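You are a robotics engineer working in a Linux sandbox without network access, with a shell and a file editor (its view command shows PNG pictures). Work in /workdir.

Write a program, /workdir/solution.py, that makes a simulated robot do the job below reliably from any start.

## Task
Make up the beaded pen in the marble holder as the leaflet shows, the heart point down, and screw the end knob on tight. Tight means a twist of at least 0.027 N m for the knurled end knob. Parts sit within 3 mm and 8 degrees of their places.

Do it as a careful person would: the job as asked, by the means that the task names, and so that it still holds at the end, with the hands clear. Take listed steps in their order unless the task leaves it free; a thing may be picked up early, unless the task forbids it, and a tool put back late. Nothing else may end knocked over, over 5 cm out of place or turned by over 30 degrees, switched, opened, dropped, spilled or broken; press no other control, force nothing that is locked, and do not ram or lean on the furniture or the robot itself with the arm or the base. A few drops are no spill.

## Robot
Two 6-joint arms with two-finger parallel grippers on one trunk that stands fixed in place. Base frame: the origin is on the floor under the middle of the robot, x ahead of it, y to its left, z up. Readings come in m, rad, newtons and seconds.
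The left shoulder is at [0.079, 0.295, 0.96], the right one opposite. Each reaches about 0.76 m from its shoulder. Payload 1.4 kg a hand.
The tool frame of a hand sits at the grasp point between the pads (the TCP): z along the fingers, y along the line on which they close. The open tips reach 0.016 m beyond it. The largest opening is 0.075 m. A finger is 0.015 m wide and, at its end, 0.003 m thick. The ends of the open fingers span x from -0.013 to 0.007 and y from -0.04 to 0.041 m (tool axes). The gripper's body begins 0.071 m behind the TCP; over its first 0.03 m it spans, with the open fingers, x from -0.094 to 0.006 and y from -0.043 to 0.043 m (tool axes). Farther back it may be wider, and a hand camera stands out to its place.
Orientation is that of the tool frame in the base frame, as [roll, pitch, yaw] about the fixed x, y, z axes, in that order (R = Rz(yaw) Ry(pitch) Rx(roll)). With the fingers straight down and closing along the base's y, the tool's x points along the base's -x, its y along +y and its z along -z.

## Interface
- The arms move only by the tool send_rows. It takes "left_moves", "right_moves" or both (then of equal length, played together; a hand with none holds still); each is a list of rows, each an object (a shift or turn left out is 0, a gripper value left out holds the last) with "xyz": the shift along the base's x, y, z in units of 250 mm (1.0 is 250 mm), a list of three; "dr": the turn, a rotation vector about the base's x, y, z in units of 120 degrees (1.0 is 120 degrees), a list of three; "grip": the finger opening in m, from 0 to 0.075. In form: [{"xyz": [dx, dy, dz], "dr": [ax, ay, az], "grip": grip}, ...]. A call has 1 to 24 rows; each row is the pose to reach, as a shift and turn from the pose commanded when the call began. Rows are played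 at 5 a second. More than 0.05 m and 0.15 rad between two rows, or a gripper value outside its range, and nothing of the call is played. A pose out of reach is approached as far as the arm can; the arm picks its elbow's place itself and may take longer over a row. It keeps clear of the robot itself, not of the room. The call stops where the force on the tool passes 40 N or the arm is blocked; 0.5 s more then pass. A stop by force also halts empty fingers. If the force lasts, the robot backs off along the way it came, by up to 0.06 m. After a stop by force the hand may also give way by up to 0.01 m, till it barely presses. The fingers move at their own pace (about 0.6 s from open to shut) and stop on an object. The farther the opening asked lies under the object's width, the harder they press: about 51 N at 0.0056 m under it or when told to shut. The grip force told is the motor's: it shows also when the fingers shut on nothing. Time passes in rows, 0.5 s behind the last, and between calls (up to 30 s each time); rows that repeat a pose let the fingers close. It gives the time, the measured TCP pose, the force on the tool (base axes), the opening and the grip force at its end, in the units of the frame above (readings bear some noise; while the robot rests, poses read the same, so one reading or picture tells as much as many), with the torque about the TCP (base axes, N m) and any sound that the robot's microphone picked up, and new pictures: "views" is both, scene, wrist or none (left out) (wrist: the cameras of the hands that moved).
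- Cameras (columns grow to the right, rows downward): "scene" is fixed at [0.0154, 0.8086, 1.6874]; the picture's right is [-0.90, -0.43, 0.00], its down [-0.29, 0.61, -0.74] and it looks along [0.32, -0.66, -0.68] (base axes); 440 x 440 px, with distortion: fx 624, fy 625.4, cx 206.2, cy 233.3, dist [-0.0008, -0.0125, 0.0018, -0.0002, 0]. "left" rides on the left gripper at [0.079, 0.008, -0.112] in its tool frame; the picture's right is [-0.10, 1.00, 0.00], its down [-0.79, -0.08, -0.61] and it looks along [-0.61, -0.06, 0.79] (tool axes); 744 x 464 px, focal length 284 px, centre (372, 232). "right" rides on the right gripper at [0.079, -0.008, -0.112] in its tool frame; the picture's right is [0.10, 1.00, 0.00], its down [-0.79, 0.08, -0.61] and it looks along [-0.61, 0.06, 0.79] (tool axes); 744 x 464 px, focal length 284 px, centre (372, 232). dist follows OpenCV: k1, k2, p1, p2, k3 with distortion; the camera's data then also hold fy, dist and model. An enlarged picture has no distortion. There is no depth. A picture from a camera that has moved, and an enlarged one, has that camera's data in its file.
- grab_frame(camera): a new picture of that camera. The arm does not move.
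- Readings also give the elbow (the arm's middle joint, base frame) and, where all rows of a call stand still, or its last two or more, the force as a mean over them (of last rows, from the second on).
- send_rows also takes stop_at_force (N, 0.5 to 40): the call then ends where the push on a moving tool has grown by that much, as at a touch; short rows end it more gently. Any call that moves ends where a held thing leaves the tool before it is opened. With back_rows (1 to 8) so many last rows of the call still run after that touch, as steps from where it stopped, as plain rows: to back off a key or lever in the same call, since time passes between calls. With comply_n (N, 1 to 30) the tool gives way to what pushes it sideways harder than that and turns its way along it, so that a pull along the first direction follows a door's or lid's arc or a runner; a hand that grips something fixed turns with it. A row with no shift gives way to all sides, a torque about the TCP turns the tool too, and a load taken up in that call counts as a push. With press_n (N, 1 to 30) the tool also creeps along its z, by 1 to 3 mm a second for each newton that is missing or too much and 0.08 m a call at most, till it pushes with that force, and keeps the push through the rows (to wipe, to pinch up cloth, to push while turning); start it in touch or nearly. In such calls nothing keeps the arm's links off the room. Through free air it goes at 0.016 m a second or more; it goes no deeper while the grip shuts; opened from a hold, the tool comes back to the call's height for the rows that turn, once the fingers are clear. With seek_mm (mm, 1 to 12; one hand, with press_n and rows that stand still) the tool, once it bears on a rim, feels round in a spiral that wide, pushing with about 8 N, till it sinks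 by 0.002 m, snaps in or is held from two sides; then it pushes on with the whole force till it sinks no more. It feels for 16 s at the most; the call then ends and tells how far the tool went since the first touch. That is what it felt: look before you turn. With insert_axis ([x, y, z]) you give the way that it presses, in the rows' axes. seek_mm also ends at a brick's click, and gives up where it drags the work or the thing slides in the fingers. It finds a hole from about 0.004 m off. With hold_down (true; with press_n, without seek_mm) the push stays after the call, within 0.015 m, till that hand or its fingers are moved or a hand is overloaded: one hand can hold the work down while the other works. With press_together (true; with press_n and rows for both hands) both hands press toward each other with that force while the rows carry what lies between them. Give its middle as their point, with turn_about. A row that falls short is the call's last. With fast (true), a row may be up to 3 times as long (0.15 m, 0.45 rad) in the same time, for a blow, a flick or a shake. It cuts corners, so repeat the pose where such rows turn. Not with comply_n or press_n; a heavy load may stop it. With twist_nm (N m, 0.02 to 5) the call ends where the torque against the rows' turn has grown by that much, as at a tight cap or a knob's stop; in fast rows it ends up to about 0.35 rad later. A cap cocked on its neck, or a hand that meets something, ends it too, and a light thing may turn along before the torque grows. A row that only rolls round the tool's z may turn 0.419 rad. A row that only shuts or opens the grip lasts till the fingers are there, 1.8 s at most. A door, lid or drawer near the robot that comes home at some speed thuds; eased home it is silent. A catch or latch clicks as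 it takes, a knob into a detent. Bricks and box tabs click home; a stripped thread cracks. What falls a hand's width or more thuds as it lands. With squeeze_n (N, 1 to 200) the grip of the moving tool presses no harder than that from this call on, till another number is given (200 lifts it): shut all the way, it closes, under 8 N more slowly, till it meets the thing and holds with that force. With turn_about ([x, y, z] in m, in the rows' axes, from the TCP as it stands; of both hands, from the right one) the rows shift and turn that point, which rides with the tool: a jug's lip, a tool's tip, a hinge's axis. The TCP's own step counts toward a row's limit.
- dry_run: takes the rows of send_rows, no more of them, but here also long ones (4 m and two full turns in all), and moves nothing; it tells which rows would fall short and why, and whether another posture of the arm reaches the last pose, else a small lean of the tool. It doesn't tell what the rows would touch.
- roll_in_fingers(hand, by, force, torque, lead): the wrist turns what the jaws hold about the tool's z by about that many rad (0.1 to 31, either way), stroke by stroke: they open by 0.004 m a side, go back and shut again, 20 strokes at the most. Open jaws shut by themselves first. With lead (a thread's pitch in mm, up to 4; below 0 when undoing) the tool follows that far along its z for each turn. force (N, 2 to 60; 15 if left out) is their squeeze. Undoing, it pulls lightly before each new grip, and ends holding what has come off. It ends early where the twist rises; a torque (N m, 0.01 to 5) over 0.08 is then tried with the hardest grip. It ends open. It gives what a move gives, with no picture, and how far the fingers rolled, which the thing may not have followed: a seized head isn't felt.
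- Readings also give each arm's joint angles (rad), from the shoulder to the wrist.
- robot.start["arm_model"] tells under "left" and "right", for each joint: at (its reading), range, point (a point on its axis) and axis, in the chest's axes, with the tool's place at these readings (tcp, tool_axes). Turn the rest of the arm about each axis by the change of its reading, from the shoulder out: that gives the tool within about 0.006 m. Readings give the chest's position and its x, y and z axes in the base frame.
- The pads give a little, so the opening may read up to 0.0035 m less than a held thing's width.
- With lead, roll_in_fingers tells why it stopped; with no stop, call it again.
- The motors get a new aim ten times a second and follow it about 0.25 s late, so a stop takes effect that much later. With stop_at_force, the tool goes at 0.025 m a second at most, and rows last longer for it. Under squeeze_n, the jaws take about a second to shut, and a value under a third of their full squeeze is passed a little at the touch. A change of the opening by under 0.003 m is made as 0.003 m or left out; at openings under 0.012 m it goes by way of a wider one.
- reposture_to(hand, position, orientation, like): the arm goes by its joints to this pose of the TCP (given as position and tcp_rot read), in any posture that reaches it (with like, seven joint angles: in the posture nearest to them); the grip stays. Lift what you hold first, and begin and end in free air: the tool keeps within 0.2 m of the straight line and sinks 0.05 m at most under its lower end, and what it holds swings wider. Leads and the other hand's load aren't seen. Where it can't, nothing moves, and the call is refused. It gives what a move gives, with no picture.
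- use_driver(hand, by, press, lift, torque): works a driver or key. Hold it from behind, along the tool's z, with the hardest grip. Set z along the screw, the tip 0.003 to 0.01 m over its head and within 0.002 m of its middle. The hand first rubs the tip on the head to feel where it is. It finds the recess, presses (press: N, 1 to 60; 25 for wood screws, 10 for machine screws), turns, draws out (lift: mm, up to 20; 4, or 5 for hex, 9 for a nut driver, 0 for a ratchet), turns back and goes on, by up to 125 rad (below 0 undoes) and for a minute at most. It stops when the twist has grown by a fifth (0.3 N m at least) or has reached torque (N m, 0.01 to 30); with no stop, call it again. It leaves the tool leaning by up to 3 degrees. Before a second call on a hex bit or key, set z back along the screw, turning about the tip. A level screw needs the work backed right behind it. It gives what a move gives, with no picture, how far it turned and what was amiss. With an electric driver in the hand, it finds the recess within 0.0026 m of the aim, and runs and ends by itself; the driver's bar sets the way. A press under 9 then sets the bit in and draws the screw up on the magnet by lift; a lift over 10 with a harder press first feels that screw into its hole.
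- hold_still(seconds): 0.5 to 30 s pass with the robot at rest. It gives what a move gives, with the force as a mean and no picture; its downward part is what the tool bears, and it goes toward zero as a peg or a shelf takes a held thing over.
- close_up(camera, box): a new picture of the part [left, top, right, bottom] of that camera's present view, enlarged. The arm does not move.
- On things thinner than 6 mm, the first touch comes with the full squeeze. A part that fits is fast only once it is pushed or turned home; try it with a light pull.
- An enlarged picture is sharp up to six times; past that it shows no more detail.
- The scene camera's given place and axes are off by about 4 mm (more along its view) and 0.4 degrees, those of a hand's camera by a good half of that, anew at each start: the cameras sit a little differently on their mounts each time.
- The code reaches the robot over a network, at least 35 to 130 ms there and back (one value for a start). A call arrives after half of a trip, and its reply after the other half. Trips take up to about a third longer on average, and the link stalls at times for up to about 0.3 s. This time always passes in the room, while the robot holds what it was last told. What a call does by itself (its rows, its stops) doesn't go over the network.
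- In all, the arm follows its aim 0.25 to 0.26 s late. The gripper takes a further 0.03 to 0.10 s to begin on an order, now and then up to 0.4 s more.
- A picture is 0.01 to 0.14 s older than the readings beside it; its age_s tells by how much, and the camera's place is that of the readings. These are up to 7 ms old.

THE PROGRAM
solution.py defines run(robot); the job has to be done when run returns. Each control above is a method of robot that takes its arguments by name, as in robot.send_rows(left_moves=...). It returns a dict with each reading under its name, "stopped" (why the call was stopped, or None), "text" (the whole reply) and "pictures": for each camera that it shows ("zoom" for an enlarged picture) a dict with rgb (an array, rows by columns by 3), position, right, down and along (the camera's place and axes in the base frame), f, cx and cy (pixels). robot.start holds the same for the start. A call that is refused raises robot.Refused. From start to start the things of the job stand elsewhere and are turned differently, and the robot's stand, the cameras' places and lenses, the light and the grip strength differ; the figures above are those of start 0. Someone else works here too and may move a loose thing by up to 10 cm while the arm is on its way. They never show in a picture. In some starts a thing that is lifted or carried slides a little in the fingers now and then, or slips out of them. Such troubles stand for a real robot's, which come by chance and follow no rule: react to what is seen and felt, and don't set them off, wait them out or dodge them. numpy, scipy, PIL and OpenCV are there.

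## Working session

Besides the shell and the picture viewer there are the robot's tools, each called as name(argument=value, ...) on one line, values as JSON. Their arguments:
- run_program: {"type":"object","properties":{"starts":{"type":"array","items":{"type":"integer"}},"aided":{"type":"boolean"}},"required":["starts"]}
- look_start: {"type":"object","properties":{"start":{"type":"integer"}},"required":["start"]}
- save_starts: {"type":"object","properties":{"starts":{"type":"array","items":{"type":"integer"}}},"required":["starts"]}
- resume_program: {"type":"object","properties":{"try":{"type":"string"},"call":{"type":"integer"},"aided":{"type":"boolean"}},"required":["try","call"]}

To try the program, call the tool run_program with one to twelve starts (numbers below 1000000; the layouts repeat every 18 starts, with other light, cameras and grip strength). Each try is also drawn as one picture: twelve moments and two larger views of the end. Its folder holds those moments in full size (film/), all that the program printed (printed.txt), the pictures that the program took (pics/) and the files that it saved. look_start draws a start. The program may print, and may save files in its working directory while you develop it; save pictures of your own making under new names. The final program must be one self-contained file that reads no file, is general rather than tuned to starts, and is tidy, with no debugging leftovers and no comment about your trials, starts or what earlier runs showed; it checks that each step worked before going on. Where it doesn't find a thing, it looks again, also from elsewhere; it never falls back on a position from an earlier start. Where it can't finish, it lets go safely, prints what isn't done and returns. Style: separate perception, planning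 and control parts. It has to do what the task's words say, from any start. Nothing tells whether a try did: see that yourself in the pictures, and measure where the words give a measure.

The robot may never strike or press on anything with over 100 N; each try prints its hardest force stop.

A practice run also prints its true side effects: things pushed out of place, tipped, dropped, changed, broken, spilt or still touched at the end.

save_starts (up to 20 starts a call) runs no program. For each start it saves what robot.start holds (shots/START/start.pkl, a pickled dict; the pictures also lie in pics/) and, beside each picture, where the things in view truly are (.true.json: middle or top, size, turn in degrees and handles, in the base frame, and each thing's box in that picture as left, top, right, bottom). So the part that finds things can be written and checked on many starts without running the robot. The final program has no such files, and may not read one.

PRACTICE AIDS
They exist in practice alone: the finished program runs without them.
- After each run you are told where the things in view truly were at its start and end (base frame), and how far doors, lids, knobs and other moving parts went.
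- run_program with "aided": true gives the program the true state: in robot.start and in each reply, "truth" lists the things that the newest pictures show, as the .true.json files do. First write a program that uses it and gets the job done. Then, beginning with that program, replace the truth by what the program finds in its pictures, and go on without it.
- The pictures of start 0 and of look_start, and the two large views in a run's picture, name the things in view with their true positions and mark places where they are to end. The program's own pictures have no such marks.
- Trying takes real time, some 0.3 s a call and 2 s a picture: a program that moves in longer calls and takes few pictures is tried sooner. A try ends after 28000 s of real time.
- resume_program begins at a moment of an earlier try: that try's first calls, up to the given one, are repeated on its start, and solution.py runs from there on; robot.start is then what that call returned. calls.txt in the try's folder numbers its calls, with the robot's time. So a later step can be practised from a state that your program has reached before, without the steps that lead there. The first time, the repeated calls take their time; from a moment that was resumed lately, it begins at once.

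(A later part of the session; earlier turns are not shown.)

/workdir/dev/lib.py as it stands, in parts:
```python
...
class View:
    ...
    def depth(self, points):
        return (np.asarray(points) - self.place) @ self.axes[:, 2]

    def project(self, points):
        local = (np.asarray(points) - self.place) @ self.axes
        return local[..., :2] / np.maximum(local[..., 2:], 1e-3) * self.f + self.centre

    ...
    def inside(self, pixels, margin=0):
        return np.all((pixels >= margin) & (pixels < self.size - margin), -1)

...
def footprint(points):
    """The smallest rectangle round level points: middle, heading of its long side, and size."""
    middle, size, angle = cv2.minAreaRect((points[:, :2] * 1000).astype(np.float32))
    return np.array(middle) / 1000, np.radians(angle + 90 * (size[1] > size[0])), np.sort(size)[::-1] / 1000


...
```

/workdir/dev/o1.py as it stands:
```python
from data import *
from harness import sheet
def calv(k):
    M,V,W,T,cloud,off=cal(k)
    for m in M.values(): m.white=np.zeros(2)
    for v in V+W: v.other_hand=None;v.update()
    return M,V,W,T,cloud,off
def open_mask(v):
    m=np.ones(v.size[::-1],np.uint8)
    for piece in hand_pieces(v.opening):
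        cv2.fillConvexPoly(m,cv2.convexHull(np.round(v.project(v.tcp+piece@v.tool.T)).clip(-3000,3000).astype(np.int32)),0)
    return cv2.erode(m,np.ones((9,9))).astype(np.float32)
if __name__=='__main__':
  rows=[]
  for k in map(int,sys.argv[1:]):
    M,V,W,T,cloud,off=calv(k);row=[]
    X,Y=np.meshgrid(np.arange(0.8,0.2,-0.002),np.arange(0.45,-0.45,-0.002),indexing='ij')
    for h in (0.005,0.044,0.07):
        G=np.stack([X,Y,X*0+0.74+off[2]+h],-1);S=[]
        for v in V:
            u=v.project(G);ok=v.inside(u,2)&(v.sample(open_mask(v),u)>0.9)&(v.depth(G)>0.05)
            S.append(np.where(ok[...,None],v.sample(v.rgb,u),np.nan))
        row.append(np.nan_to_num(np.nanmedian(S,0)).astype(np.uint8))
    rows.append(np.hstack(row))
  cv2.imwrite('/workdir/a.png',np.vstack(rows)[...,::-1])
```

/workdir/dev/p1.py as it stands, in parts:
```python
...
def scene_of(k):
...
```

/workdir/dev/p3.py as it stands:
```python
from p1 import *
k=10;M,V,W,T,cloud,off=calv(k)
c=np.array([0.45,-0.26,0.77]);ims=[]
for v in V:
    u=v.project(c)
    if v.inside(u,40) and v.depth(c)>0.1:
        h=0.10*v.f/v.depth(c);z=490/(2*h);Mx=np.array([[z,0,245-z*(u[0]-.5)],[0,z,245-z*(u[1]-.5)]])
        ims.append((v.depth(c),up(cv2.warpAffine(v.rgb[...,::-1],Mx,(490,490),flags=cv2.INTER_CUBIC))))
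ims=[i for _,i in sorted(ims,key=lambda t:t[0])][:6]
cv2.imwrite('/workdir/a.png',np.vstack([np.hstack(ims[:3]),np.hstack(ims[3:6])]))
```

View /workdir/a.png

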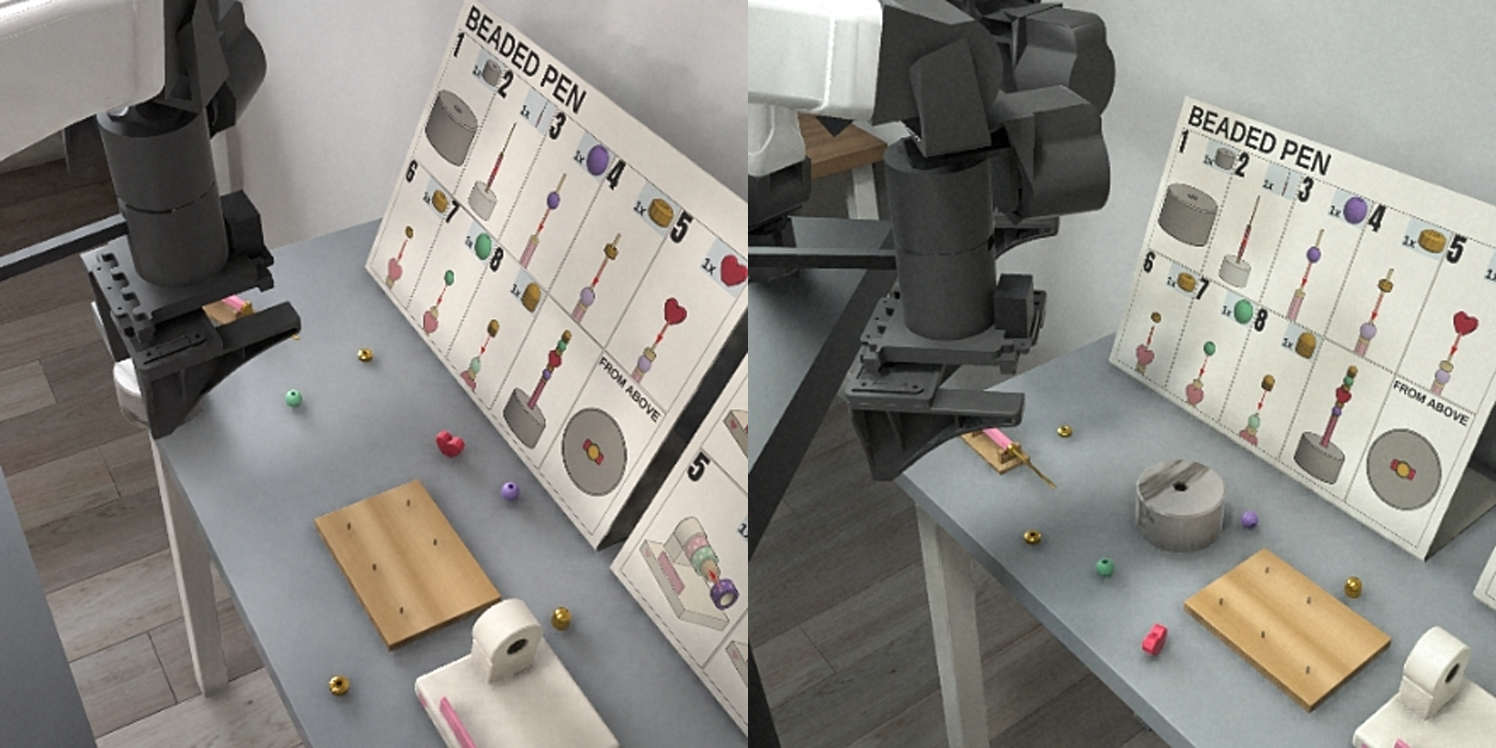

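```bash
cd /workdir/dev; export OMP_NUM_THREADS=1; sed -i '1a up=lambda im:np.rot90(im,2).copy()' p3.py; python3 p3.py
```

```text
(no output)
```

View /workdir/a.png

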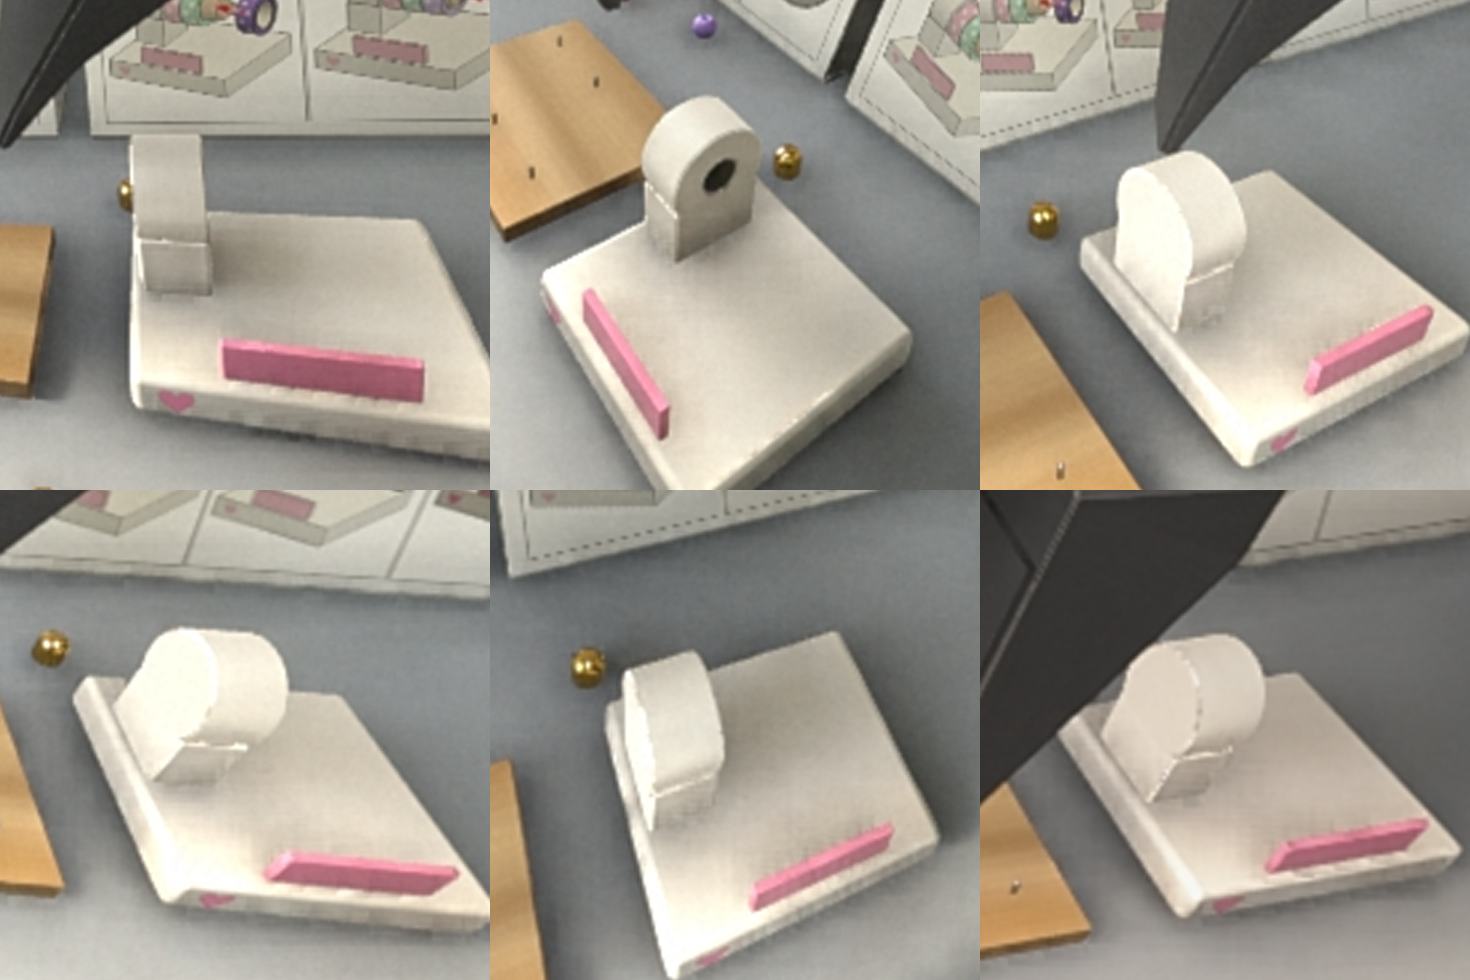

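```bash
cd /workdir/dev; export OMP_NUM_THREADS=1; cat > p3.py <<'E'
from p1 import *
up=lambda im:np.rot90(im,2).copy()
k=10;M,V,W,T,cloud,off=calv(k)
c=np.array([0.45,-0.26,0.77]);ims=[]
o=np.array([0.439,-0.271,0.7355])
def box(x0,x1,y0,y1,z0,z1): return o+np.array([(x,y,z) for z in(z0,z1) for x,y in((x0,y0),(x1,y0),(x1,y1),(x0,y1))])/1000
B=[box(-52.5,52.5,-55,55,0,16),box(*map(float,sys.argv[1:5]),16,80),box(-49,-45,-31,31,16,30)]
for v in V:
    u=v.project(c)
    if v.inside(u,40) and v.depth(c)>0.1:
        h=0.10*v.f/v.depth(c);z=490/(2*h);Mx=np.array([[z,0,245-z*(u[0]-.5)],[0,z,245-z*(u[1]-.5)]])
        im=cv2.warpAffine(v.rgb[...,::-1],Mx,(490,490),flags=cv2.INTER_CUBIC)
        for b in B:
            q=np.round((v.project(b)-.5)@Mx[:,:2].T+Mx[:,2]).astype(int)
            for i in range(4):
                for a_,b_ in((i,(i+1)%4),(i+4,(i+1)%4+4),(i,i+4)): cv2.line(im,tuple(q[a_]),tuple(q[b_]),(255,0,0),1,cv2.LINE_AA)
        ims.append((v.depth(c),up(im)))
ims=[i for _,i in sorted(ims,key=lambda t:t[0])][:6]
cv2.imwrite('/workdir/a.png',np.vstack([np.hstack(ims[:3]),np.hstack(ims[3:6])]))
for k in range(18):
    T=calv(k)[3];d=[t for t in T if t['name']=='washi dispenser'];M,s=scene_of(k)
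    print(k,d and (d[0]['centre'],d[0]['yaw']),[(mm_(footprint(b.corners)[0]),mm_(footprint(b.corners)[2])) for b in s.blocks if b.radius>0.008 for mm_ in[lambda x:np.round(1000*x).astype(int).tolist()]])
E
python3 p3.py -8 40 30 52
```

```text
0 ([0.487, -0.27, 0.78], -90.0) [([487, -268], [100, 94])]
1 ([0.487, -0.22, 0.78], -90.0) [([485, -215], [102, 98])]
2 ([0.537, -0.27, 0.78], -90.0) [([528, -274], [112, 104])]
3 ([0.487, -0.22, 0.78], -90.0) [([484, -218], [112, 108]), ([710, 283], [173, 88])]
4 ([0.487, -0.32, 0.78], -90.0) [([498, -317], [112, 106])]
5 ([0.537, -0.17, 0.78], -90.0) [([539, -172], [110, 108])]
6 ([0.488, -0.22, 0.78], -90.0) [([476, -212], [120, 104])]
7 ([0.487, -0.32, 0.78], -90.0) [([502, -328], [116, 108])]
8 ([0.487, -0.12, 0.78], -90.0) [([488, -117], [106, 104])]
9 ([0.712, -0.164, 0.78], -45.0) [([227, 284], [189, 94]), ([705, -153], [109, 107])]
10 ([0.438, -0.27, 0.78], -90.0) [([440, -272], [108, 108]), ([738, 279], [84, 58])]
11 ([0.487, -0.32, 0.78], -90.0) [([485, -332], [112, 106])]
12 ([0.538, -0.27, 0.78], -90.0) [([537, -270], [114, 112]), ([718, 259], [138, 82])]
13 ([0.437, -0.32, 0.78], -90.0) [([439, -328], [112, 102])]
14 ([0.487, -0.12, 0.78], -90.0) [([480, -119], [110, 108])]
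15 ([0.487, -0.27, 0.78], -90.0) [([487, -269], [110, 102]), ([727, 258], [106, 60])]
16 ([0.487, -0.22, 0.78], -90.0) [([490, -221], [110, 109])]
17 ([0.387, -0.27, 0.78], -90.0) [([372, -271], [110, 100]), ([593, 447], [324, 208])]
```

View /workdir/a.png

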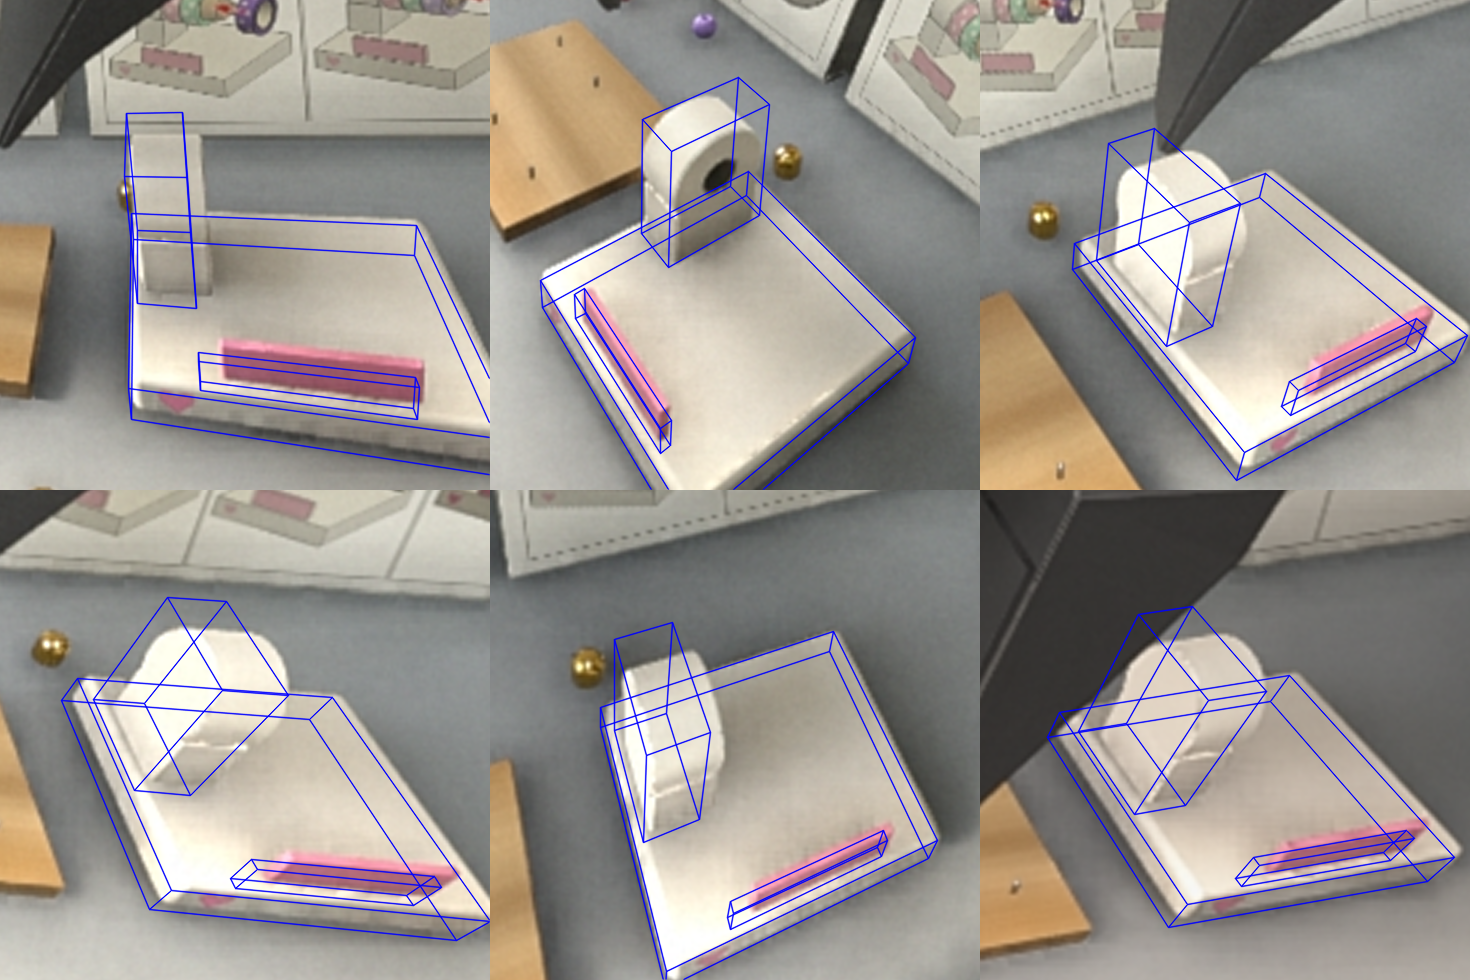

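```bash
cd /workdir; wc -l src/*.py; cat src/00_head.py src/17_obstacles.py src/32_survey.py
```

```text
    24 src/00_head.py
   148 src/10_geometry.py
   131 src/15_shapes.py
   151 src/17_obstacles.py
   201 src/20_calib.py
   207 src/30_fit.py
   283 src/32_survey.py
   178 src/35_locate.py
   202 src/40_plan.py
   252 src/45_grasp.py
   211 src/50_control.py
   120 src/55_crew.py
    74 src/57_screw.py
   350 src/60_job.py
  2532 total
"""Make up the beaded pen in the marble holder.

The hand cameras first calibrate both arms and map the table. Then one hand fetches each part while the
other hand's camera watches from the side, so that the part can be lined up with the socket or the rod.
"""

import contextlib
import copy
import functools
import itertools
from dataclasses import dataclass, field, replace

import cv2
import numpy as np
from scipy import ndimage
from scipy.linalg import block_diag
from scipy.sparse.csgraph import dijkstra
from scipy.spatial import ConvexHull
from scipy.spatial.distance import cdist
from scipy.spatial.transform import Rotation


class Setback(Exception):
    """A step did not work out; a fresh look at the table may mend it."""
def box_points(length, width, bottom, top):
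    return np.array([(x * length / 2, y * width / 2, z)
                     for z in (bottom, top) for x, y in ((1, 1), (-1, 1), (-1, -1), (1, -1))])


BOARD = box_points(0.136, 0.100, 0.0, 0.010)
BOARD_PEGS = np.array([(x, y, 0.017) for x in (-0.046, 0.0, 0.046) for y in (-0.028, 0.028)])
REST_HEIGHT, REST_BED, DISPENSER_HEIGHT = 0.020, 0.009, 0.082      # REST_BED: from the barrel down to the rest's plate
FAR = 0.04                                                          # larger gaps are not told apart


@dataclass(eq=False)
class Block:
    """An upright obstacle over a convex footprint, given by its corners and a rounding radius."""

    corners: np.ndarray
    radius: float
    top: float

    def aside(self, points):
        """Level distance of each point from the footprint; below zero inside."""
        corners = np.atleast_2d(self.corners) @ np.array([1, 1j, 0])[:self.corners.shape[-1]]
        offsets = (points[..., 0] + 1j * points[..., 1])[..., None] - corners
        sides = np.roll(corners, -1) - corners
        shares = offsets * sides.conj() / np.maximum(np.abs(sides) ** 2, 1e-12)
        inside = (shares.imag > 0).all(-1) | (shares.imag < 0).all(-1)
        return np.abs(offsets - shares.real.clip(0, 1) * sides).min(-1) * np.where(inside, -1, 1) - self.radius

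    def gap(self, points, radii=0.0):
        """Distance of each point or sphere from the block; below zero inside."""
        corners, margin = np.atleast_2d(self.corners), self.radius + radii + FAR
        near = points[..., 2] < self.top + radii + FAR
        for k in (0, 1):
            near &= (points[..., k] > corners[:, k].min() - margin) & (points[..., k] < corners[:, k].max() + margin)
        aside, above = self.aside(points[near]), points[near][:, 2] - self.top
        gaps = np.full(points.shape[:-1], np.inf)
        gaps[near] = np.where((aside > 0) & (above > 0), np.hypot(aside, above), np.maximum(aside, above))
        return np.minimum(gaps - radii, FAR)


@dataclass(eq=False)
class Wall:
    """A sheet and all that is behind it."""

    middle: np.ndarray
    normal: np.ndarray
    half_width: float = np.inf

    def gap(self, points, radii=0.0):
        along = unit(np.cross(self.normal, UP))
        beside = np.abs(points @ along - self.middle @ along) - self.half_width
        return np.maximum(points @ self.normal - self.middle @ self.normal, beside) - radii


@dataclass(eq=False)
class Part:
    """A part and where it is. While it is only sighted, its kind is a guess from its colour."""

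    kind: Kind
    p: np.ndarray
    R: np.ndarray = field(default_factory=lambda: np.eye(3))
    identified: bool = False

    @property
    def points(self):
        return self.p + self.kind.points @ self.R.T

    @property
    def axis(self):
        return self.R[:, 2]

    @property
    def foot(self):
        return self.points[:, 2].min()

    def at(self, height):
        """The point on its axis at that height in its own frame."""
        return self.p + height * self.axis

    def as_sighting(self):
        return Part(BARREL, self.at(PINK_MIDDLE), self.R) if self.kind is BARREL else Part(self.kind, self.p)

    @property
    def block(self):
        points = self.points
        if self.kind is BARREL:
            return Block(np.array([self.at(-ROD_TOP), self.at(ROD_TOP)]), 0.006, points[:, 2].max())
        doubt = 0.0 if self.identified else 0.004
        return Block(self.p, norm((points - self.p)[:, :2]).max() + doubt, points[:, 2].max() + doubt)


def standing_pen(mouth):
    return Part(BARREL, mouth - MOUTH_LEVEL * UP)


@dataclass(eq=False)
class Load:
    """A part in a hand: its place and turn in the tool frame, and the hand's turn when it was picked up."""

    kind: Kind
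    offset: np.ndarray
    turn: np.ndarray
    width: float
    picked_with: np.ndarray

    def part(self, p, R):
        return Part(self.kind, p + R @ self.offset, R @ self.turn, True)

    def tool_pose(self, p, R):
        """The pose (or poses) of the tool that gives the part this pose."""
        tool = R @ self.turn.T
        return p - tool @ self.offset, tool

    @property
    def overhang(self):
        """How far the fingertips reach past the part's lower end."""
        return max(0.0, -((fingertips(self.width) - self.offset) @ self.turn[:, 2]).min() - self.kind.height / 2)


@dataclass(eq=False)
class Scene:
    """What is known of the table."""

    table: float
    walls: list
    blocks: list = field(default_factory=list)
    bare: np.ndarray = None         # mask of the free table on the grid
    holder: np.ndarray = None       # the socket's mouth
    socket_yaw: float = None        # the heading of one of its flats
    parts: list = field(default_factory=list)
    pen: Part = None                # the barrel, once it stands in the holder
    soundings: list = field(default_factory=list)       # points measured on the table's top

    def obstacles(self, without=()):
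        things = self.walls + self.blocks + [part.block for part in self.parts if part not in without]
        if self.holder is not None:
            things.append(Block(self.holder, HOLDER_RADIUS + 0.002, self.holder[2]))
        if self.pen and self.pen not in without:
            things.append(Block(self.pen.at(0.04), 0.014, self.pen.at(ROD_TOP + KNOB.height)[2]))
        return [thing for thing in things if thing not in without]

    def table_at(self, point):
        """The table's height as measured near a place."""
        soundings = np.array(self.soundings + [np.r_[self.holder[:2], self.table]])
        return np.average(soundings[:, 2], weights=1 / (norm((soundings - point)[:, :2]) + 0.03) ** 2)

    def support(self, part):
        """The block on which a part lies, or None for the table."""
        under = [block for block in self.blocks if block.corners.ndim > 1 and block.aside(part.at(
            part.kind.grips[0][2])) < 0 and part.foot > (self.table + min(block.top, self.table + 0.014)) / 2]
        return min(under, key=lambda block: abs(block.top - part.foot), default=None)
# =============================================================================
# Perception: what stands where on the table
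# =============================================================================

CELL = 0.002
GRID = np.stack(np.meshgrid(np.arange(0.16, 0.80, CELL), np.arange(-0.46, 0.56, CELL), indexing="ij"), -1)
TABLE_HEIGHTS = np.arange(0.70, 0.785, 0.007)


def uncovered(view, solids=()):
    """Mask of the picture without what the hands, their loads and the given point sets cover."""
    mask = np.ones(view.size[::-1], np.uint8)
    hands = [p + piece @ R.T for p, R, opening in view.hands for piece in hand_pieces(opening)]
    loads = [(part.points[:, None] + box_points(0.012, 0.012, -0.006, 0.006)).reshape(-1, 3) for part in view.loads]
    for points in hands + loads + list(solids):
        points = points[view.depth(points) > 0.005]
        if len(points) > 2:
            corners = np.round(view.project(points)).clip(-4000, 4000).astype(np.int32)
            cv2.fillConvexPoly(mask, cv2.convexHull(corners), 0)
    return cv2.erode(mask, np.ones((7, 7))).astype(np.float32)


def overhead(view, image, z):
    """An image of the view, laid out on the grid as if all it shows lay at height z."""
    to_world = np.column_stack([[0, CELL, 0], [CELL, 0, 0], np.r_[GRID[0, 0], z] - view.place])
    lens = np.array([[view.f, 0, view.centre[0] - 0.5], [0, view.f, view.centre[1] - 0.5], [0, 0, 1]])
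    return cv2.warpPerspective(image, lens @ view.axes.T @ to_world, GRID.shape[1::-1],
                               flags=cv2.INTER_LINEAR | cv2.WARP_INVERSE_MAP)


class Mosaic:
    """Many views laid over each other on a level plane: only what lies at its height comes out sharp."""

    def __init__(self, views, solids=()):
        self.views = views
        self.masks = [uncovered(view, solids) * (view.ray(np.dstack(np.indices(view.size[::-1])[::-1]))[..., 2] < -0.1)
                      for view in views]

    def layers(self, images, z):
        for view, image, mask in zip(self.views, images, self.masks):
            yield overhead(view, image, z), overhead(view, mask, z)

    def mean(self, images, z):
        total, count = 0.0, 0.5
        for values, weights in self.layers(images, z):
            total, count = total + values * weights, count + weights
        return total / count

    def median(self, images, z):
        """Not a number where fewer than two views see the place."""
        stack = np.sort([np.where(weights > 0.9, values, np.inf) for values, weights in self.layers(images, z)], 0)
        count = np.isfinite(stack).sum(0)
        return np.where(count > 1, np.take_along_axis(stack, np.maximum(count - 1, 0)[None] // 2, 0)[0], np.nan)

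    def colour(self, name, z):
        return self.mean([likeness(view, name) for view in self.views], z)


def blur(image, metres):
    return cv2.GaussianBlur(image, None, metres / CELL)


def peaks(responses, heights, least, apart=0.012):
    """Places where a stack of grid images has its local maxima, strongest first, as (strength, point)."""
    responses = np.array(responses)
    best = responses.max(0)
    cells = np.argwhere((best == ndimage.maximum_filter(best, int(2 * apart / CELL))) & (best > least))
    found = [(float(best[i, j]), np.r_[GRID[i, j], heights[responses[:, i, j].argmax()]]) for i, j in cells]
    return sorted(found, key=lambda peak: -peak[0])


def balance_white(mosaic):
    """Take the table, which fills most of what lies under the hands, as grey."""
    for model in {view.model for view in mosaic.views}:
        samples = []
        for view, mask in zip(mosaic.views, mosaic.masks):
            if view.model is model:
                rows, columns = np.nonzero(mask[::8, ::8])
                places = view.at_height(8 * np.column_stack([columns, rows]), TABLE_HEIGHTS.mean())
                central = (np.abs(places[:, 0] - 0.47) < 0.11) & (np.abs(places[:, 1] - 0.05) < 0.25)
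                samples.append(chroma(cv2.blur(view.rgb, (5, 5))[::8, ::8][rows, columns][central]))
        samples = np.vstack(samples)
        model.white = np.median(samples, 0)
        for radius in (0.12, 0.06, 0.04):
            model.white = np.median(samples[norm(samples - model.white) < radius], 0)
    for view in mosaic.views:
        view.update()


def find_blobs(mosaic, colour, heights, least=0.07):
    """Bead-sized spots of a colour."""
    layers = [mosaic.colour(colour, z) for z in heights]
    return peaks([blur(layer, 0.004) - blur(layer, 0.011) for layer in layers], heights, least)


def find_sockets(mosaic, heights):
    """Small dark spots in the middle of an even, pale disc."""
    images = [np.log(view.rgb.mean(2, dtype=np.float32) + 10) for view in mosaic.views]
    images = [image - np.median(image) for image in images]
    radii = CELL * norm(np.dstack(np.indices((31, 31))) - 15.0)
    ring = ((radii > 0.011) & (radii < 0.030)).astype(np.float32)
    ring /= ring.sum()
    responses = []
    for z in heights:
        layer = mosaic.mean(images, z)
        around = cv2.filter2D(layer, -1, ring)
        uneven = np.sqrt(np.maximum(cv2.filter2D(layer ** 2, -1, ring) - around ** 2, 0))
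        responses.append(around - blur(layer, 0.002) - 2 * uneven + 0.5 * np.minimum(around, 0))
    return peaks(responses, heights, 0.05, apart=0.04)


def find_pink_bars(mosaic, heights):
    """Places and headings of pink bars as long as the barrel's body, most likely first."""
    angles = np.radians(np.arange(0, 180, 10))
    offsets = CELL * (np.dstack(np.indices((51, 51))) - 25.0)
    best, turned = [], []
    for z in heights:
        layer, responses = mosaic.colour("pink", z), []
        for angle in angles:
            along, across = (np.abs(offsets @ level(a)[:2]) for a in (angle, angle + np.pi / 2))
            bar = (along < 0.035) & (across < 0.005)
            around = (along < 0.048) & (across < 0.016) & ~((along < 0.036) & (across < 0.008))
            responses.append(cv2.filter2D(layer, -1, (bar / bar.sum() - 1.5 * around / around.sum()).astype(np.float32)))
        best.append(np.max(responses, 0))
        turned.append(angles[np.argmax(responses, 0)])
    found = []
    for strength, point in peaks(best, heights, 0.12, apart=0.04):
        cell = np.round((point[:2] - GRID[0, 0]) / CELL).astype(int)
        found.append((strength, point, turned[np.argmin(np.abs(heights - point[2]))][tuple(cell)]))
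    return found


def find_leaflets(cloud):
    """The leaning planes on which most of the high features lie."""
    points = cloud[(cloud[:, 2] > TABLE_HEIGHTS[-1]) & (norm(cloud[:, :2]) < 1.1)]
    random, walls = np.random.default_rng(0), []
    while len(points) >= 25 and len(walls) < 3:
        a, b, c = points[random.integers(len(points), size=(3, 1500))]
        normals = unit(np.cross(b - a, c - a))
        normals *= -np.sign(np.sum(normals[:, :2] * a[:, :2], 1, keepdims=True))
        near = np.abs(points @ normals.T - np.sum(normals * a, 1)) < 0.003
        votes = near.sum(0) * (normals[:, 2] > 0.15) * (normals[:, 2] < 0.6)
        if votes.max() < 25:
            break
        inliers = points[near[:, votes.argmax()]]
        middle = inliers.mean(0)
        normal = np.linalg.svd(inliers - middle, full_matrices=False)[2][2]
        normal *= np.sign(normal[2])
        along = unit(np.cross(normal, UP))
        low, high = np.percentile((inliers - middle) @ along, [1, 99])
        if high - low > 0.08 and np.ptp(inliers[:, 2]) > 0.05:
            walls.append(Wall(middle + (low + high) / 2 * along, normal, (high - low) / 2 + 0.05))
        points = points[np.abs((points - middle) @ normal) > 0.012]
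    return walls


def patches(mask, least_area):
    """A mask for each connected patch of a mask."""
    labels, count = ndimage.label(mask)
    sizes = np.bincount(labels.ravel())[1:] * CELL ** 2
    return [labels == k + 1 for k in range(count) if sizes[k] > least_area]


def footprint(points):
    """The smallest rectangle round level points: middle, heading of its long side, and size."""
    middle, size, angle = cv2.minAreaRect((points[:, :2] * 1000).astype(np.float32))
    return np.array(middle) / 1000, np.radians(angle + 90 * (size[1] > size[0])), np.sort(size)[::-1] / 1000


def without_specks(mask, metres):
    cells = int(metres / CELL) | 1
    return cv2.morphologyEx(mask.astype(np.uint8), cv2.MORPH_OPEN,
                            cv2.getStructuringElement(cv2.MORPH_ELLIPSE, (cells, cells))) > 0


def map_table(mosaic, table, walls):
    """Mask of the bare table on the grid, and blocks for the wooden and the tall things on it."""
    tints = np.array([chroma(cv2.blur(view.rgb, (3, 3))) - view.model.white for view in mosaic.views], np.float32)
    brightness = [view.rgb.max(2).astype(np.float32) for view in mosaic.views]

    def tint_at(z):
        """The two chroma layers, and where they are seen and show the table's grey."""
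        layers = [mosaic.median(np.ascontiguousarray(tints[..., k]), z) for k in (0, 1)]
        smooth = [blur(np.nan_to_num(layer), 0.002) for layer in layers]
        return *smooth, np.isfinite(layers[0]), (np.hypot(*smooth) < 0.055) & (mosaic.median(brightness, z) < 235)

    warm, yellow, seen, grey = tint_at(table + 0.005)
    cells = np.dstack([GRID, np.full(GRID.shape[:2], table)])
    before_walls = np.all([seen] + [wall.gap(cells) > 0 for wall in walls], 0)
    bare = without_specks(before_walls & grey, 0.010)
    labels, _ = ndimage.label(bare)
    bare = labels == np.bincount(labels[bare]).argmax()
    on_table = np.zeros(bare.shape, np.uint8)
    cv2.fillConvexPoly(on_table, cv2.convexHull(np.argwhere(bare)[:, ::-1].astype(np.int32)), 1)
    on_table = (cv2.erode(on_table, np.ones((5, 5))) > 0) & before_walls
    wood = on_table & (yellow > 0.2) & (warm > 0.1)
    blocks = []
    for patch in patches(without_specks(wood, 0.006), 0.0006):
        blocks += wooden_blocks(mosaic.views, GRID[patch], table)
    pale = on_table & ~bare & ~ndimage.binary_dilation(wood, iterations=3)
    pale &= ~without_specks(tint_at(table + 0.022)[3], 0.010)       # less the table that its height hides
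    for patch in patches(without_specks(pale, 0.040), 0.003):
        rim = ndimage.binary_dilation(patch, iterations=10) & ~ndimage.binary_dilation(patch, iterations=5)
        if np.mean(on_table[rim] | ~before_walls[rim]) < 0.75:      # floor that shows beyond the table's edge
            continue
        middle, yaw, size = footprint(GRID[patch])
        corners = box_points(*size, 0, 0)[:4] @ spin(yaw).T
        blocks.append(Block(middle + corners[:, :2], 0.009, table + DISPENSER_HEIGHT))
    return bare, blocks


def wooden_blocks(views, points, table):
    """The bead board with its pegs if the patch has that shape, else a block as high as the pen rest."""
    middle, yaw, size = footprint(points)
    if size[1] > 0.08:
        fit = fit_outline((("wood", BOARD),), views[::2], np.r_[middle, table], spin(yaw),
                          spread_about(np.eye(3), [0.01, 0.01, 0.002], [0.002, 0.002, 0.05]), slack=0.002)
        if fit.support > 0.4:
            slab, pegs = (fit.p + shape @ fit.R.T for shape in (BOARD[4:], BOARD_PEGS))
            return [Block(slab, 0.0, slab[:, 2].mean())] + [Block(peg, 0.0025, peg[2]) for peg in pegs]
    corners = box_points(*size, 0, 0)[:4] @ spin(yaw).T
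    return [Block(middle + corners[:, :2], 0.0, table + REST_HEIGHT)]


def clear_of(walls, found, by):
    return [item for item in found if all(wall.gap(item[1]) > by for wall in walls)]


def guess_table_height(mosaic, walls):
    """From where the coloured beads come out sharp; some may lie on the board."""
    feet = []
    for kind in (PURPLE, GREEN, HEART):
        blobs = clear_of(walls, find_blobs(mosaic, kind.colour, TABLE_HEIGHTS + kind.height / 2), 0.0)
        feet += [point[2] - kind.height / 2 for _, point in blobs[:1]]
    return float(np.median(feet)) if feet else float(TABLE_HEIGHTS.mean())


def find_holder(mosaic, table, walls, with_pen):
    """The socket's mouth, found by the pink barrel that stands in it or else as a dark spot; and whether the pen is in."""
    if with_pen:
        posts = clear_of(walls, find_blobs(mosaic, "pink", table + HOLDER_HEIGHT + np.array([0.015, 0.03]), 0.25), 0.03)
        if posts:
            return np.r_[posts[0][1][:2], table + HOLDER_HEIGHT], True
    sockets = clear_of(walls, find_sockets(mosaic, table + HOLDER_HEIGHT + np.arange(-0.012, 0.009, 0.004)), 0.035)
    if not sockets:
        raise Setback("the marble holder is not to be seen")
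    return sockets[0][1], False


def sight_parts(mosaic, scene):
    """Where the loose parts seem to lie, the likeliest of each colour first."""
    heights = scene.table + np.arange(0.002, 0.024, 0.005)
    tall = [block for block in scene.blocks if block.top > scene.table + HOLDER_HEIGHT]

    def on_table(found):
        return [item for item in clear_of(scene.walls, found, 0.0) if norm((item[1] - scene.holder)[:2]) > HOLDER_RADIUS]

    parts = []
    if not scene.pen:
        bars = on_table(find_pink_bars(mosaic, heights[1::3]))
        bars.sort(key=lambda bar: 0.4 * any(block.aside(bar[1]) < 0.01 for block in tall) - bar[0])
        parts += [Part(BARREL, point, spin(yaw) @ rot(ON_SIDE)) for _, point, yaw in bars[:2]]
    for kind, most in ((PURPLE, 2), (GREEN, 2), (HEART, 2), (KNOB, 6)):
        blobs = on_table(find_blobs(mosaic, kind.colour, heights, 0.12))[:most]
        parts += [Part(kind, point) for strength, point in blobs if strength > 0.45 * blobs[0][0]]
    return parts


def read_scene(views, walls, table=None, with_pen=False):
    """What the survey pictures show. The table's height is worked out unless it is given."""
    mosaic = Mosaic(views)
    if table is None:
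        balance_white(mosaic)
    holder, with_pen = find_holder(mosaic, table or guess_table_height(mosaic, walls), walls, with_pen)
    scene = Scene(table or holder[2] - HOLDER_HEIGHT, walls, holder=holder)
    solids = [holder + HOLDER]
    if with_pen:
        scene.pen = standing_pen(holder)
        solids.append(holder + turned_solid([(16, 0), (16, 140)]))
    mosaic = Mosaic(views, solids)
    scene.bare, scene.blocks = map_table(mosaic, scene.table, walls)
    scene.parts = sight_parts(mosaic, scene)
    return scene
```

```bash
cd /workdir; cat dev/p2.py; echo ------; cat dev/p1.py; echo ------; cat dev/p3.py; echo -----; cat dev/s2.py; echo ----; cat build.sh; cat dev/ed.py; cat dev/sol_dev.py
```

```text
from p1 import *
k=10;M,s=scene_of(k);P=[Planner(m) for m in M.values()];T=calv(k)[3];off=calv(k)[5]
for t in T:
    if t['name'] in('washi dispenser','knurled end knob','leaflet','bead board','marble pen holder'): print(t)
print(off);print([(mm_.corners.round(3).tolist(),mm_.radius,round(mm_.top,3)) for mm_ in s.blocks if mm_.corners.ndim>1]);print([(w.middle.round(3).tolist(),w.normal.round(2).tolist()) for w in s.walls])
part=[p for p in s.parts if p.kind is KNOB][0];print(part.p*1000)
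s.pen=standing_pen(s.holder);s.parts=[part]
for pl,ot in((P[0],P[1]),(P[1],P[0])):
    G=candidate_grasps(pl,part,list(holds_for_pen(part))+list(loose_holds(part)),part.foot);rows=[]
    for g in G:
        p,R=g.tool_pose(part);q,st=pl.postures(p+np.array([0,.012,.04])[:,None]*UP,R)
        if np.isfinite(st.max()):
            gaps=[pl.gap(q,[b],g.opening).min() for b in s.obstacles(without=(part,))]
            rows.append((min(gaps),int(np.argmin(gaps)),desc(g),st.max()))
    rows.sort(key=lambda r:-r[0]);print(len(rows))
    for r in rows[:10]: print('%.1f'%(1000*r[0]),*r[1:])
print([type(b).__name__+' %.3f'%getattr(b,'top',0) for b in s.obstacles(without=(part,))])
------
from o1 import *
KN={'purple bead':PURPLE,'gold spacer':SPACER,'heart bead':HEART,'green bead':GREEN,'knurled end knob':KNOB,'pen barrel':BARREL}
def scene_of(k):
    f=f'/workdir/cache/scene{k}.pkl';M,V,W,T,cloud,off=calv(k)
    if not os.path.exists(f):
        s=read_scene(V,find_leaflets(cloud));s.parts=[(p.kind.name,p.p,p.R) for p in s.parts];pickle.dump(s,open(f,'wb'))
    s=pickle.load(open(f,'rb'));s.parts=[]
    h=[t for t in T if t['name']=='marble pen holder'][0];s.socket_yaw=np.radians(h['yaw']);off=off.copy();off[2]=s.table-0.74
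    for t in T:
        if t['name'] in KN:
            K=KN[t['name']];y,ti=np.radians([t['yaw'],t['tilt']])
            R=spin(y+np.pi*(K is BARREL))@rot([0,ti,0]) if ti>0.1 else spin(y) if K is HEART else np.eye(3)
            if K.is_ball and R[2,2]<0: R=lying_along(-R[:,2])
            s.parts.append(Part(K,np.array(t['centre'])+off,R,True))
    return M,s
def desc(g):
    R=g.load.picked_with;u=g.load.turn[:,2]
    return '%s yaw%4d tilt%3d lean%3d hold%3d w%4.1f o%2d gz%.1f c%.2f'%(g.planner.model.side[0],np.degrees(heading(np.cross(R[:,1],UP))),np.degrees(np.arctan2(-R[2,0],-R[2,2])),np.degrees(np.arcsin(R[2,1])),np.degrees(np.arctan2(-u[0],-u[2])),g.load.width*1000,g.opening*1000,g.load.offset[2]*1000,g.cost)
if __name__=='__main__':
  for k in map(int,sys.argv[1:]):
    M,s=scene_of(k);P=[Planner(m) for m in M.values()];print('---',k,flush=True)
    for n,K in enumerate((BARREL,)+BEADS+(KNOB,)):
        part=[p for p in s.parts if p.kind is K][0];t0=time.time();F=FetchPlan(P,s,max(n-1,0))
        try:
            g,pose=F.best(part,True);oa=[o for p,o in F.arms if p is g.planner][0]
            c,A=plan_delivery(g.planner,s,g.load,max(n-1,0),oa);R=A@g.load.turn.T
            if K is BARREL or pose or g.cost>1 or '-v' in os.environ.get('V',''): print('  %-12s'%K.name,desc(g),'| STAGE %s'%(pose[0]*1000).round() if pose else '| goal yaw%4d c%.2f'%(np.degrees(heading(np.cross(R[:,1],UP))),c),'%.1fs'%(time.time()-t0))
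        except Setback as e: print('  ',e)
        s.parts.remove(part);s.soundings.append(np.r_[part.p[:2],s.table])
        if K is BARREL: s.pen=Part(BARREL,s.holder+(ROD_TOP-SOCKET_DEPTH)*UP)
    knob=Part(KNOB,s.pen.at(0.084))
    if 0:print('  strokes',[(round(b[0],2),np.degrees(b[1]).round(),len(b[2])*10-10) if b[1] else None for b in(plan_strokes(p,s,knob,o) for p,o in F.arms)])
------
from p1 import *
up=lambda im:np.rot90(im,2).copy()
k=10;M,V,W,T,cloud,off=calv(k)
c=np.array([0.45,-0.26,0.77]);ims=[]
o=np.array([0.439,-0.271,0.7355])
def box(x0,x1,y0,y1,z0,z1): return o+np.array([(x,y,z) for z in(z0,z1) for x,y in((x0,y0),(x1,y0),(x1,y1),(x0,y1))])/1000
B=[box(-52.5,52.5,-55,55,0,16),box(*map(float,sys.argv[1:5]),16,80),box(-49,-45,-31,31,16,30)]
for v in V:
    u=v.project(c)
    if v.inside(u,40) and v.depth(c)>0.1:
        h=0.10*v.f/v.depth(c);z=490/(2*h);Mx=np.array([[z,0,245-z*(u[0]-.5)],[0,z,245-z*(u[1]-.5)]])
        im=cv2.warpAffine(v.rgb[...,::-1],Mx,(490,490),flags=cv2.INTER_CUBIC)
        for b in B:
            q=np.round((v.project(b)-.5)@Mx[:,:2].T+Mx[:,2]).astype(int)
            for i in range(4):
                for a_,b_ in((i,(i+1)%4),(i+4,(i+1)%4+4),(i,i+4)): cv2.line(im,tuple(q[a_]),tuple(q[b_]),(255,0,0),1,cv2.LINE_AA)
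        ims.append((v.depth(c),up(im)))
ims=[i for _,i in sorted(ims,key=lambda t:t[0])][:6]
cv2.imwrite('/workdir/a.png',np.vstack([np.hstack(ims[:3]),np.hstack(ims[3:6])]))
for k in range(18):
    T=calv(k)[3];d=[t for t in T if t['name']=='washi dispenser'];M,s=scene_of(k)
    print(k,d and (d[0]['centre'],d[0]['yaw']),[(mm_(footprint(b.corners)[0]),mm_(footprint(b.corners)[2])) for b in s.blocks if b.radius>0.008 for mm_ in[lambda x:np.round(1000*x).astype(int).tolist()]])
-----
from o1 import *
tiles=[]
def px(p): c=np.round((np.atleast_2d(p)[:,:2]-GRID[0,0])/CELL).astype(np.int32);return c[:,::-1].copy()
for k in map(int,sys.argv[2:]):
    M,V,W,T,cloud,off=calv(k);t0=time.time();mo=Mosaic(V);balance_white(mo);walls=find_leaflets(cloud)
    t=guess_table_height(mo,walls);S=clear_of(walls,find_sockets(mo,t+0.044+np.arange(-0.012,0.009,0.004)),0.035);tz=S[0][1][2]-0.044
    mo=Mosaic(V,[S[0][1]+turned_solid([(42,2),(42,-44)])]);t1=time.time()
    bare,blocks=map_table(mo,tz,walls);t2=time.time()
    im=np.dstack([mo.mean([v.rgb[...,c].astype(np.float32) for v in V],tz+0.005) for c in(2,1,0)]).astype(np.uint8)
    im[bare]=im[bare]*0.7+[0,50,0]
    cells=np.dstack([GRID,np.full(GRID.shape[:2],tz)])
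    for w in walls: im[np.abs(w.gap(cells))<0.002]=(255,0,255)
    for b in blocks: cv2.polylines(im,[px(b.corners)],True,(0,0,255) if b.top-tz>0.05 else (255,255,0),1 if b.corners.ndim>1 else 2)
    cv2.circle(im,tuple(px(S[0][1])[0].tolist()),20,(0,255,255),1)
    tiles.append(im[::-1,::-1])
    h=[t for t in T if t['name']=='marble pen holder'][0]
    H=tz+np.arange(0.002,0.024,0.005)
    def show(found,names,dz=0,n=5):
        tt=[np.array(t['centre'])+off+dz*UP for t in T if t['name'] in names];out=[]
        for f in clear_of(walls,found,0)[:n]:
            d=min((f[1]-t for t in tt),key=norm);out.append('%.2f'%f[0]+('!' if norm(d[:2])<(0.035 if names==['pen barrel'] else 0.008) else 'x'))
        return ' '.join(out)
    print(k,'| bar',show(find_pink_bars(mo,H[1::3]),['pen barrel'],0,3),'|',' | '.join(c[:2]+' '+show(find_blobs(mo,c,H),n,0,m) for c,n,m in(('purple',['purple bead'],2),('green',['green bead'],2),('red',['heart bead'],2),('gold',['gold spacer','knurled end knob'],7))))
    print('    ',round((t-0.74-off[2])*1000),len(walls),np.round([np.degrees(np.arcsin(w.normal[2])) for w in walls]),[round(s[0],2) for s in S[:3]],np.round((S[0][1]-h['centre']-off-0.022*UP)*1000),len(blocks),round(t1-t0,1),round(t2-t1,1))
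cv2.imwrite(sys.argv[1],np.vstack([np.hstack(tiles[i:i+3]) for i in range(0,len(tiles),3)]))
----
#!/bin/bash
cd /workdir
python3 - "$@" <<'P'
import glob,sys
parts=[open(f).read().strip('\n') for f in sorted(glob.glob('src/*.py'))]
open('dev/lib.py','w').write('\n\n\n'.join(parts)+'\n')
P
def sub(f,a,b,n=1):
    f='/workdir/src/'+f.replace('.py','')+'.py' if '/' not in f else f
    s=open(f).read();assert s.count(a)>=1,(f,a);open(f,'w').write(s.replace(a,b) if n==0 else s.replace(a,b,n))
def between(f,a,b,new):
    f='/workdir/src/'+f.replace('.py','')+'.py' if '/' not in f else f
    s=open(f).read();i=s.index(a);j=len(s) if b is None else s.index(b,i);open(f,'w').write(s[:i]+new+s[j:])
import sys
sys.path.insert(0,'/workdir/dev')
import devrun
def run(robot):
    devrun.go(robot)
```

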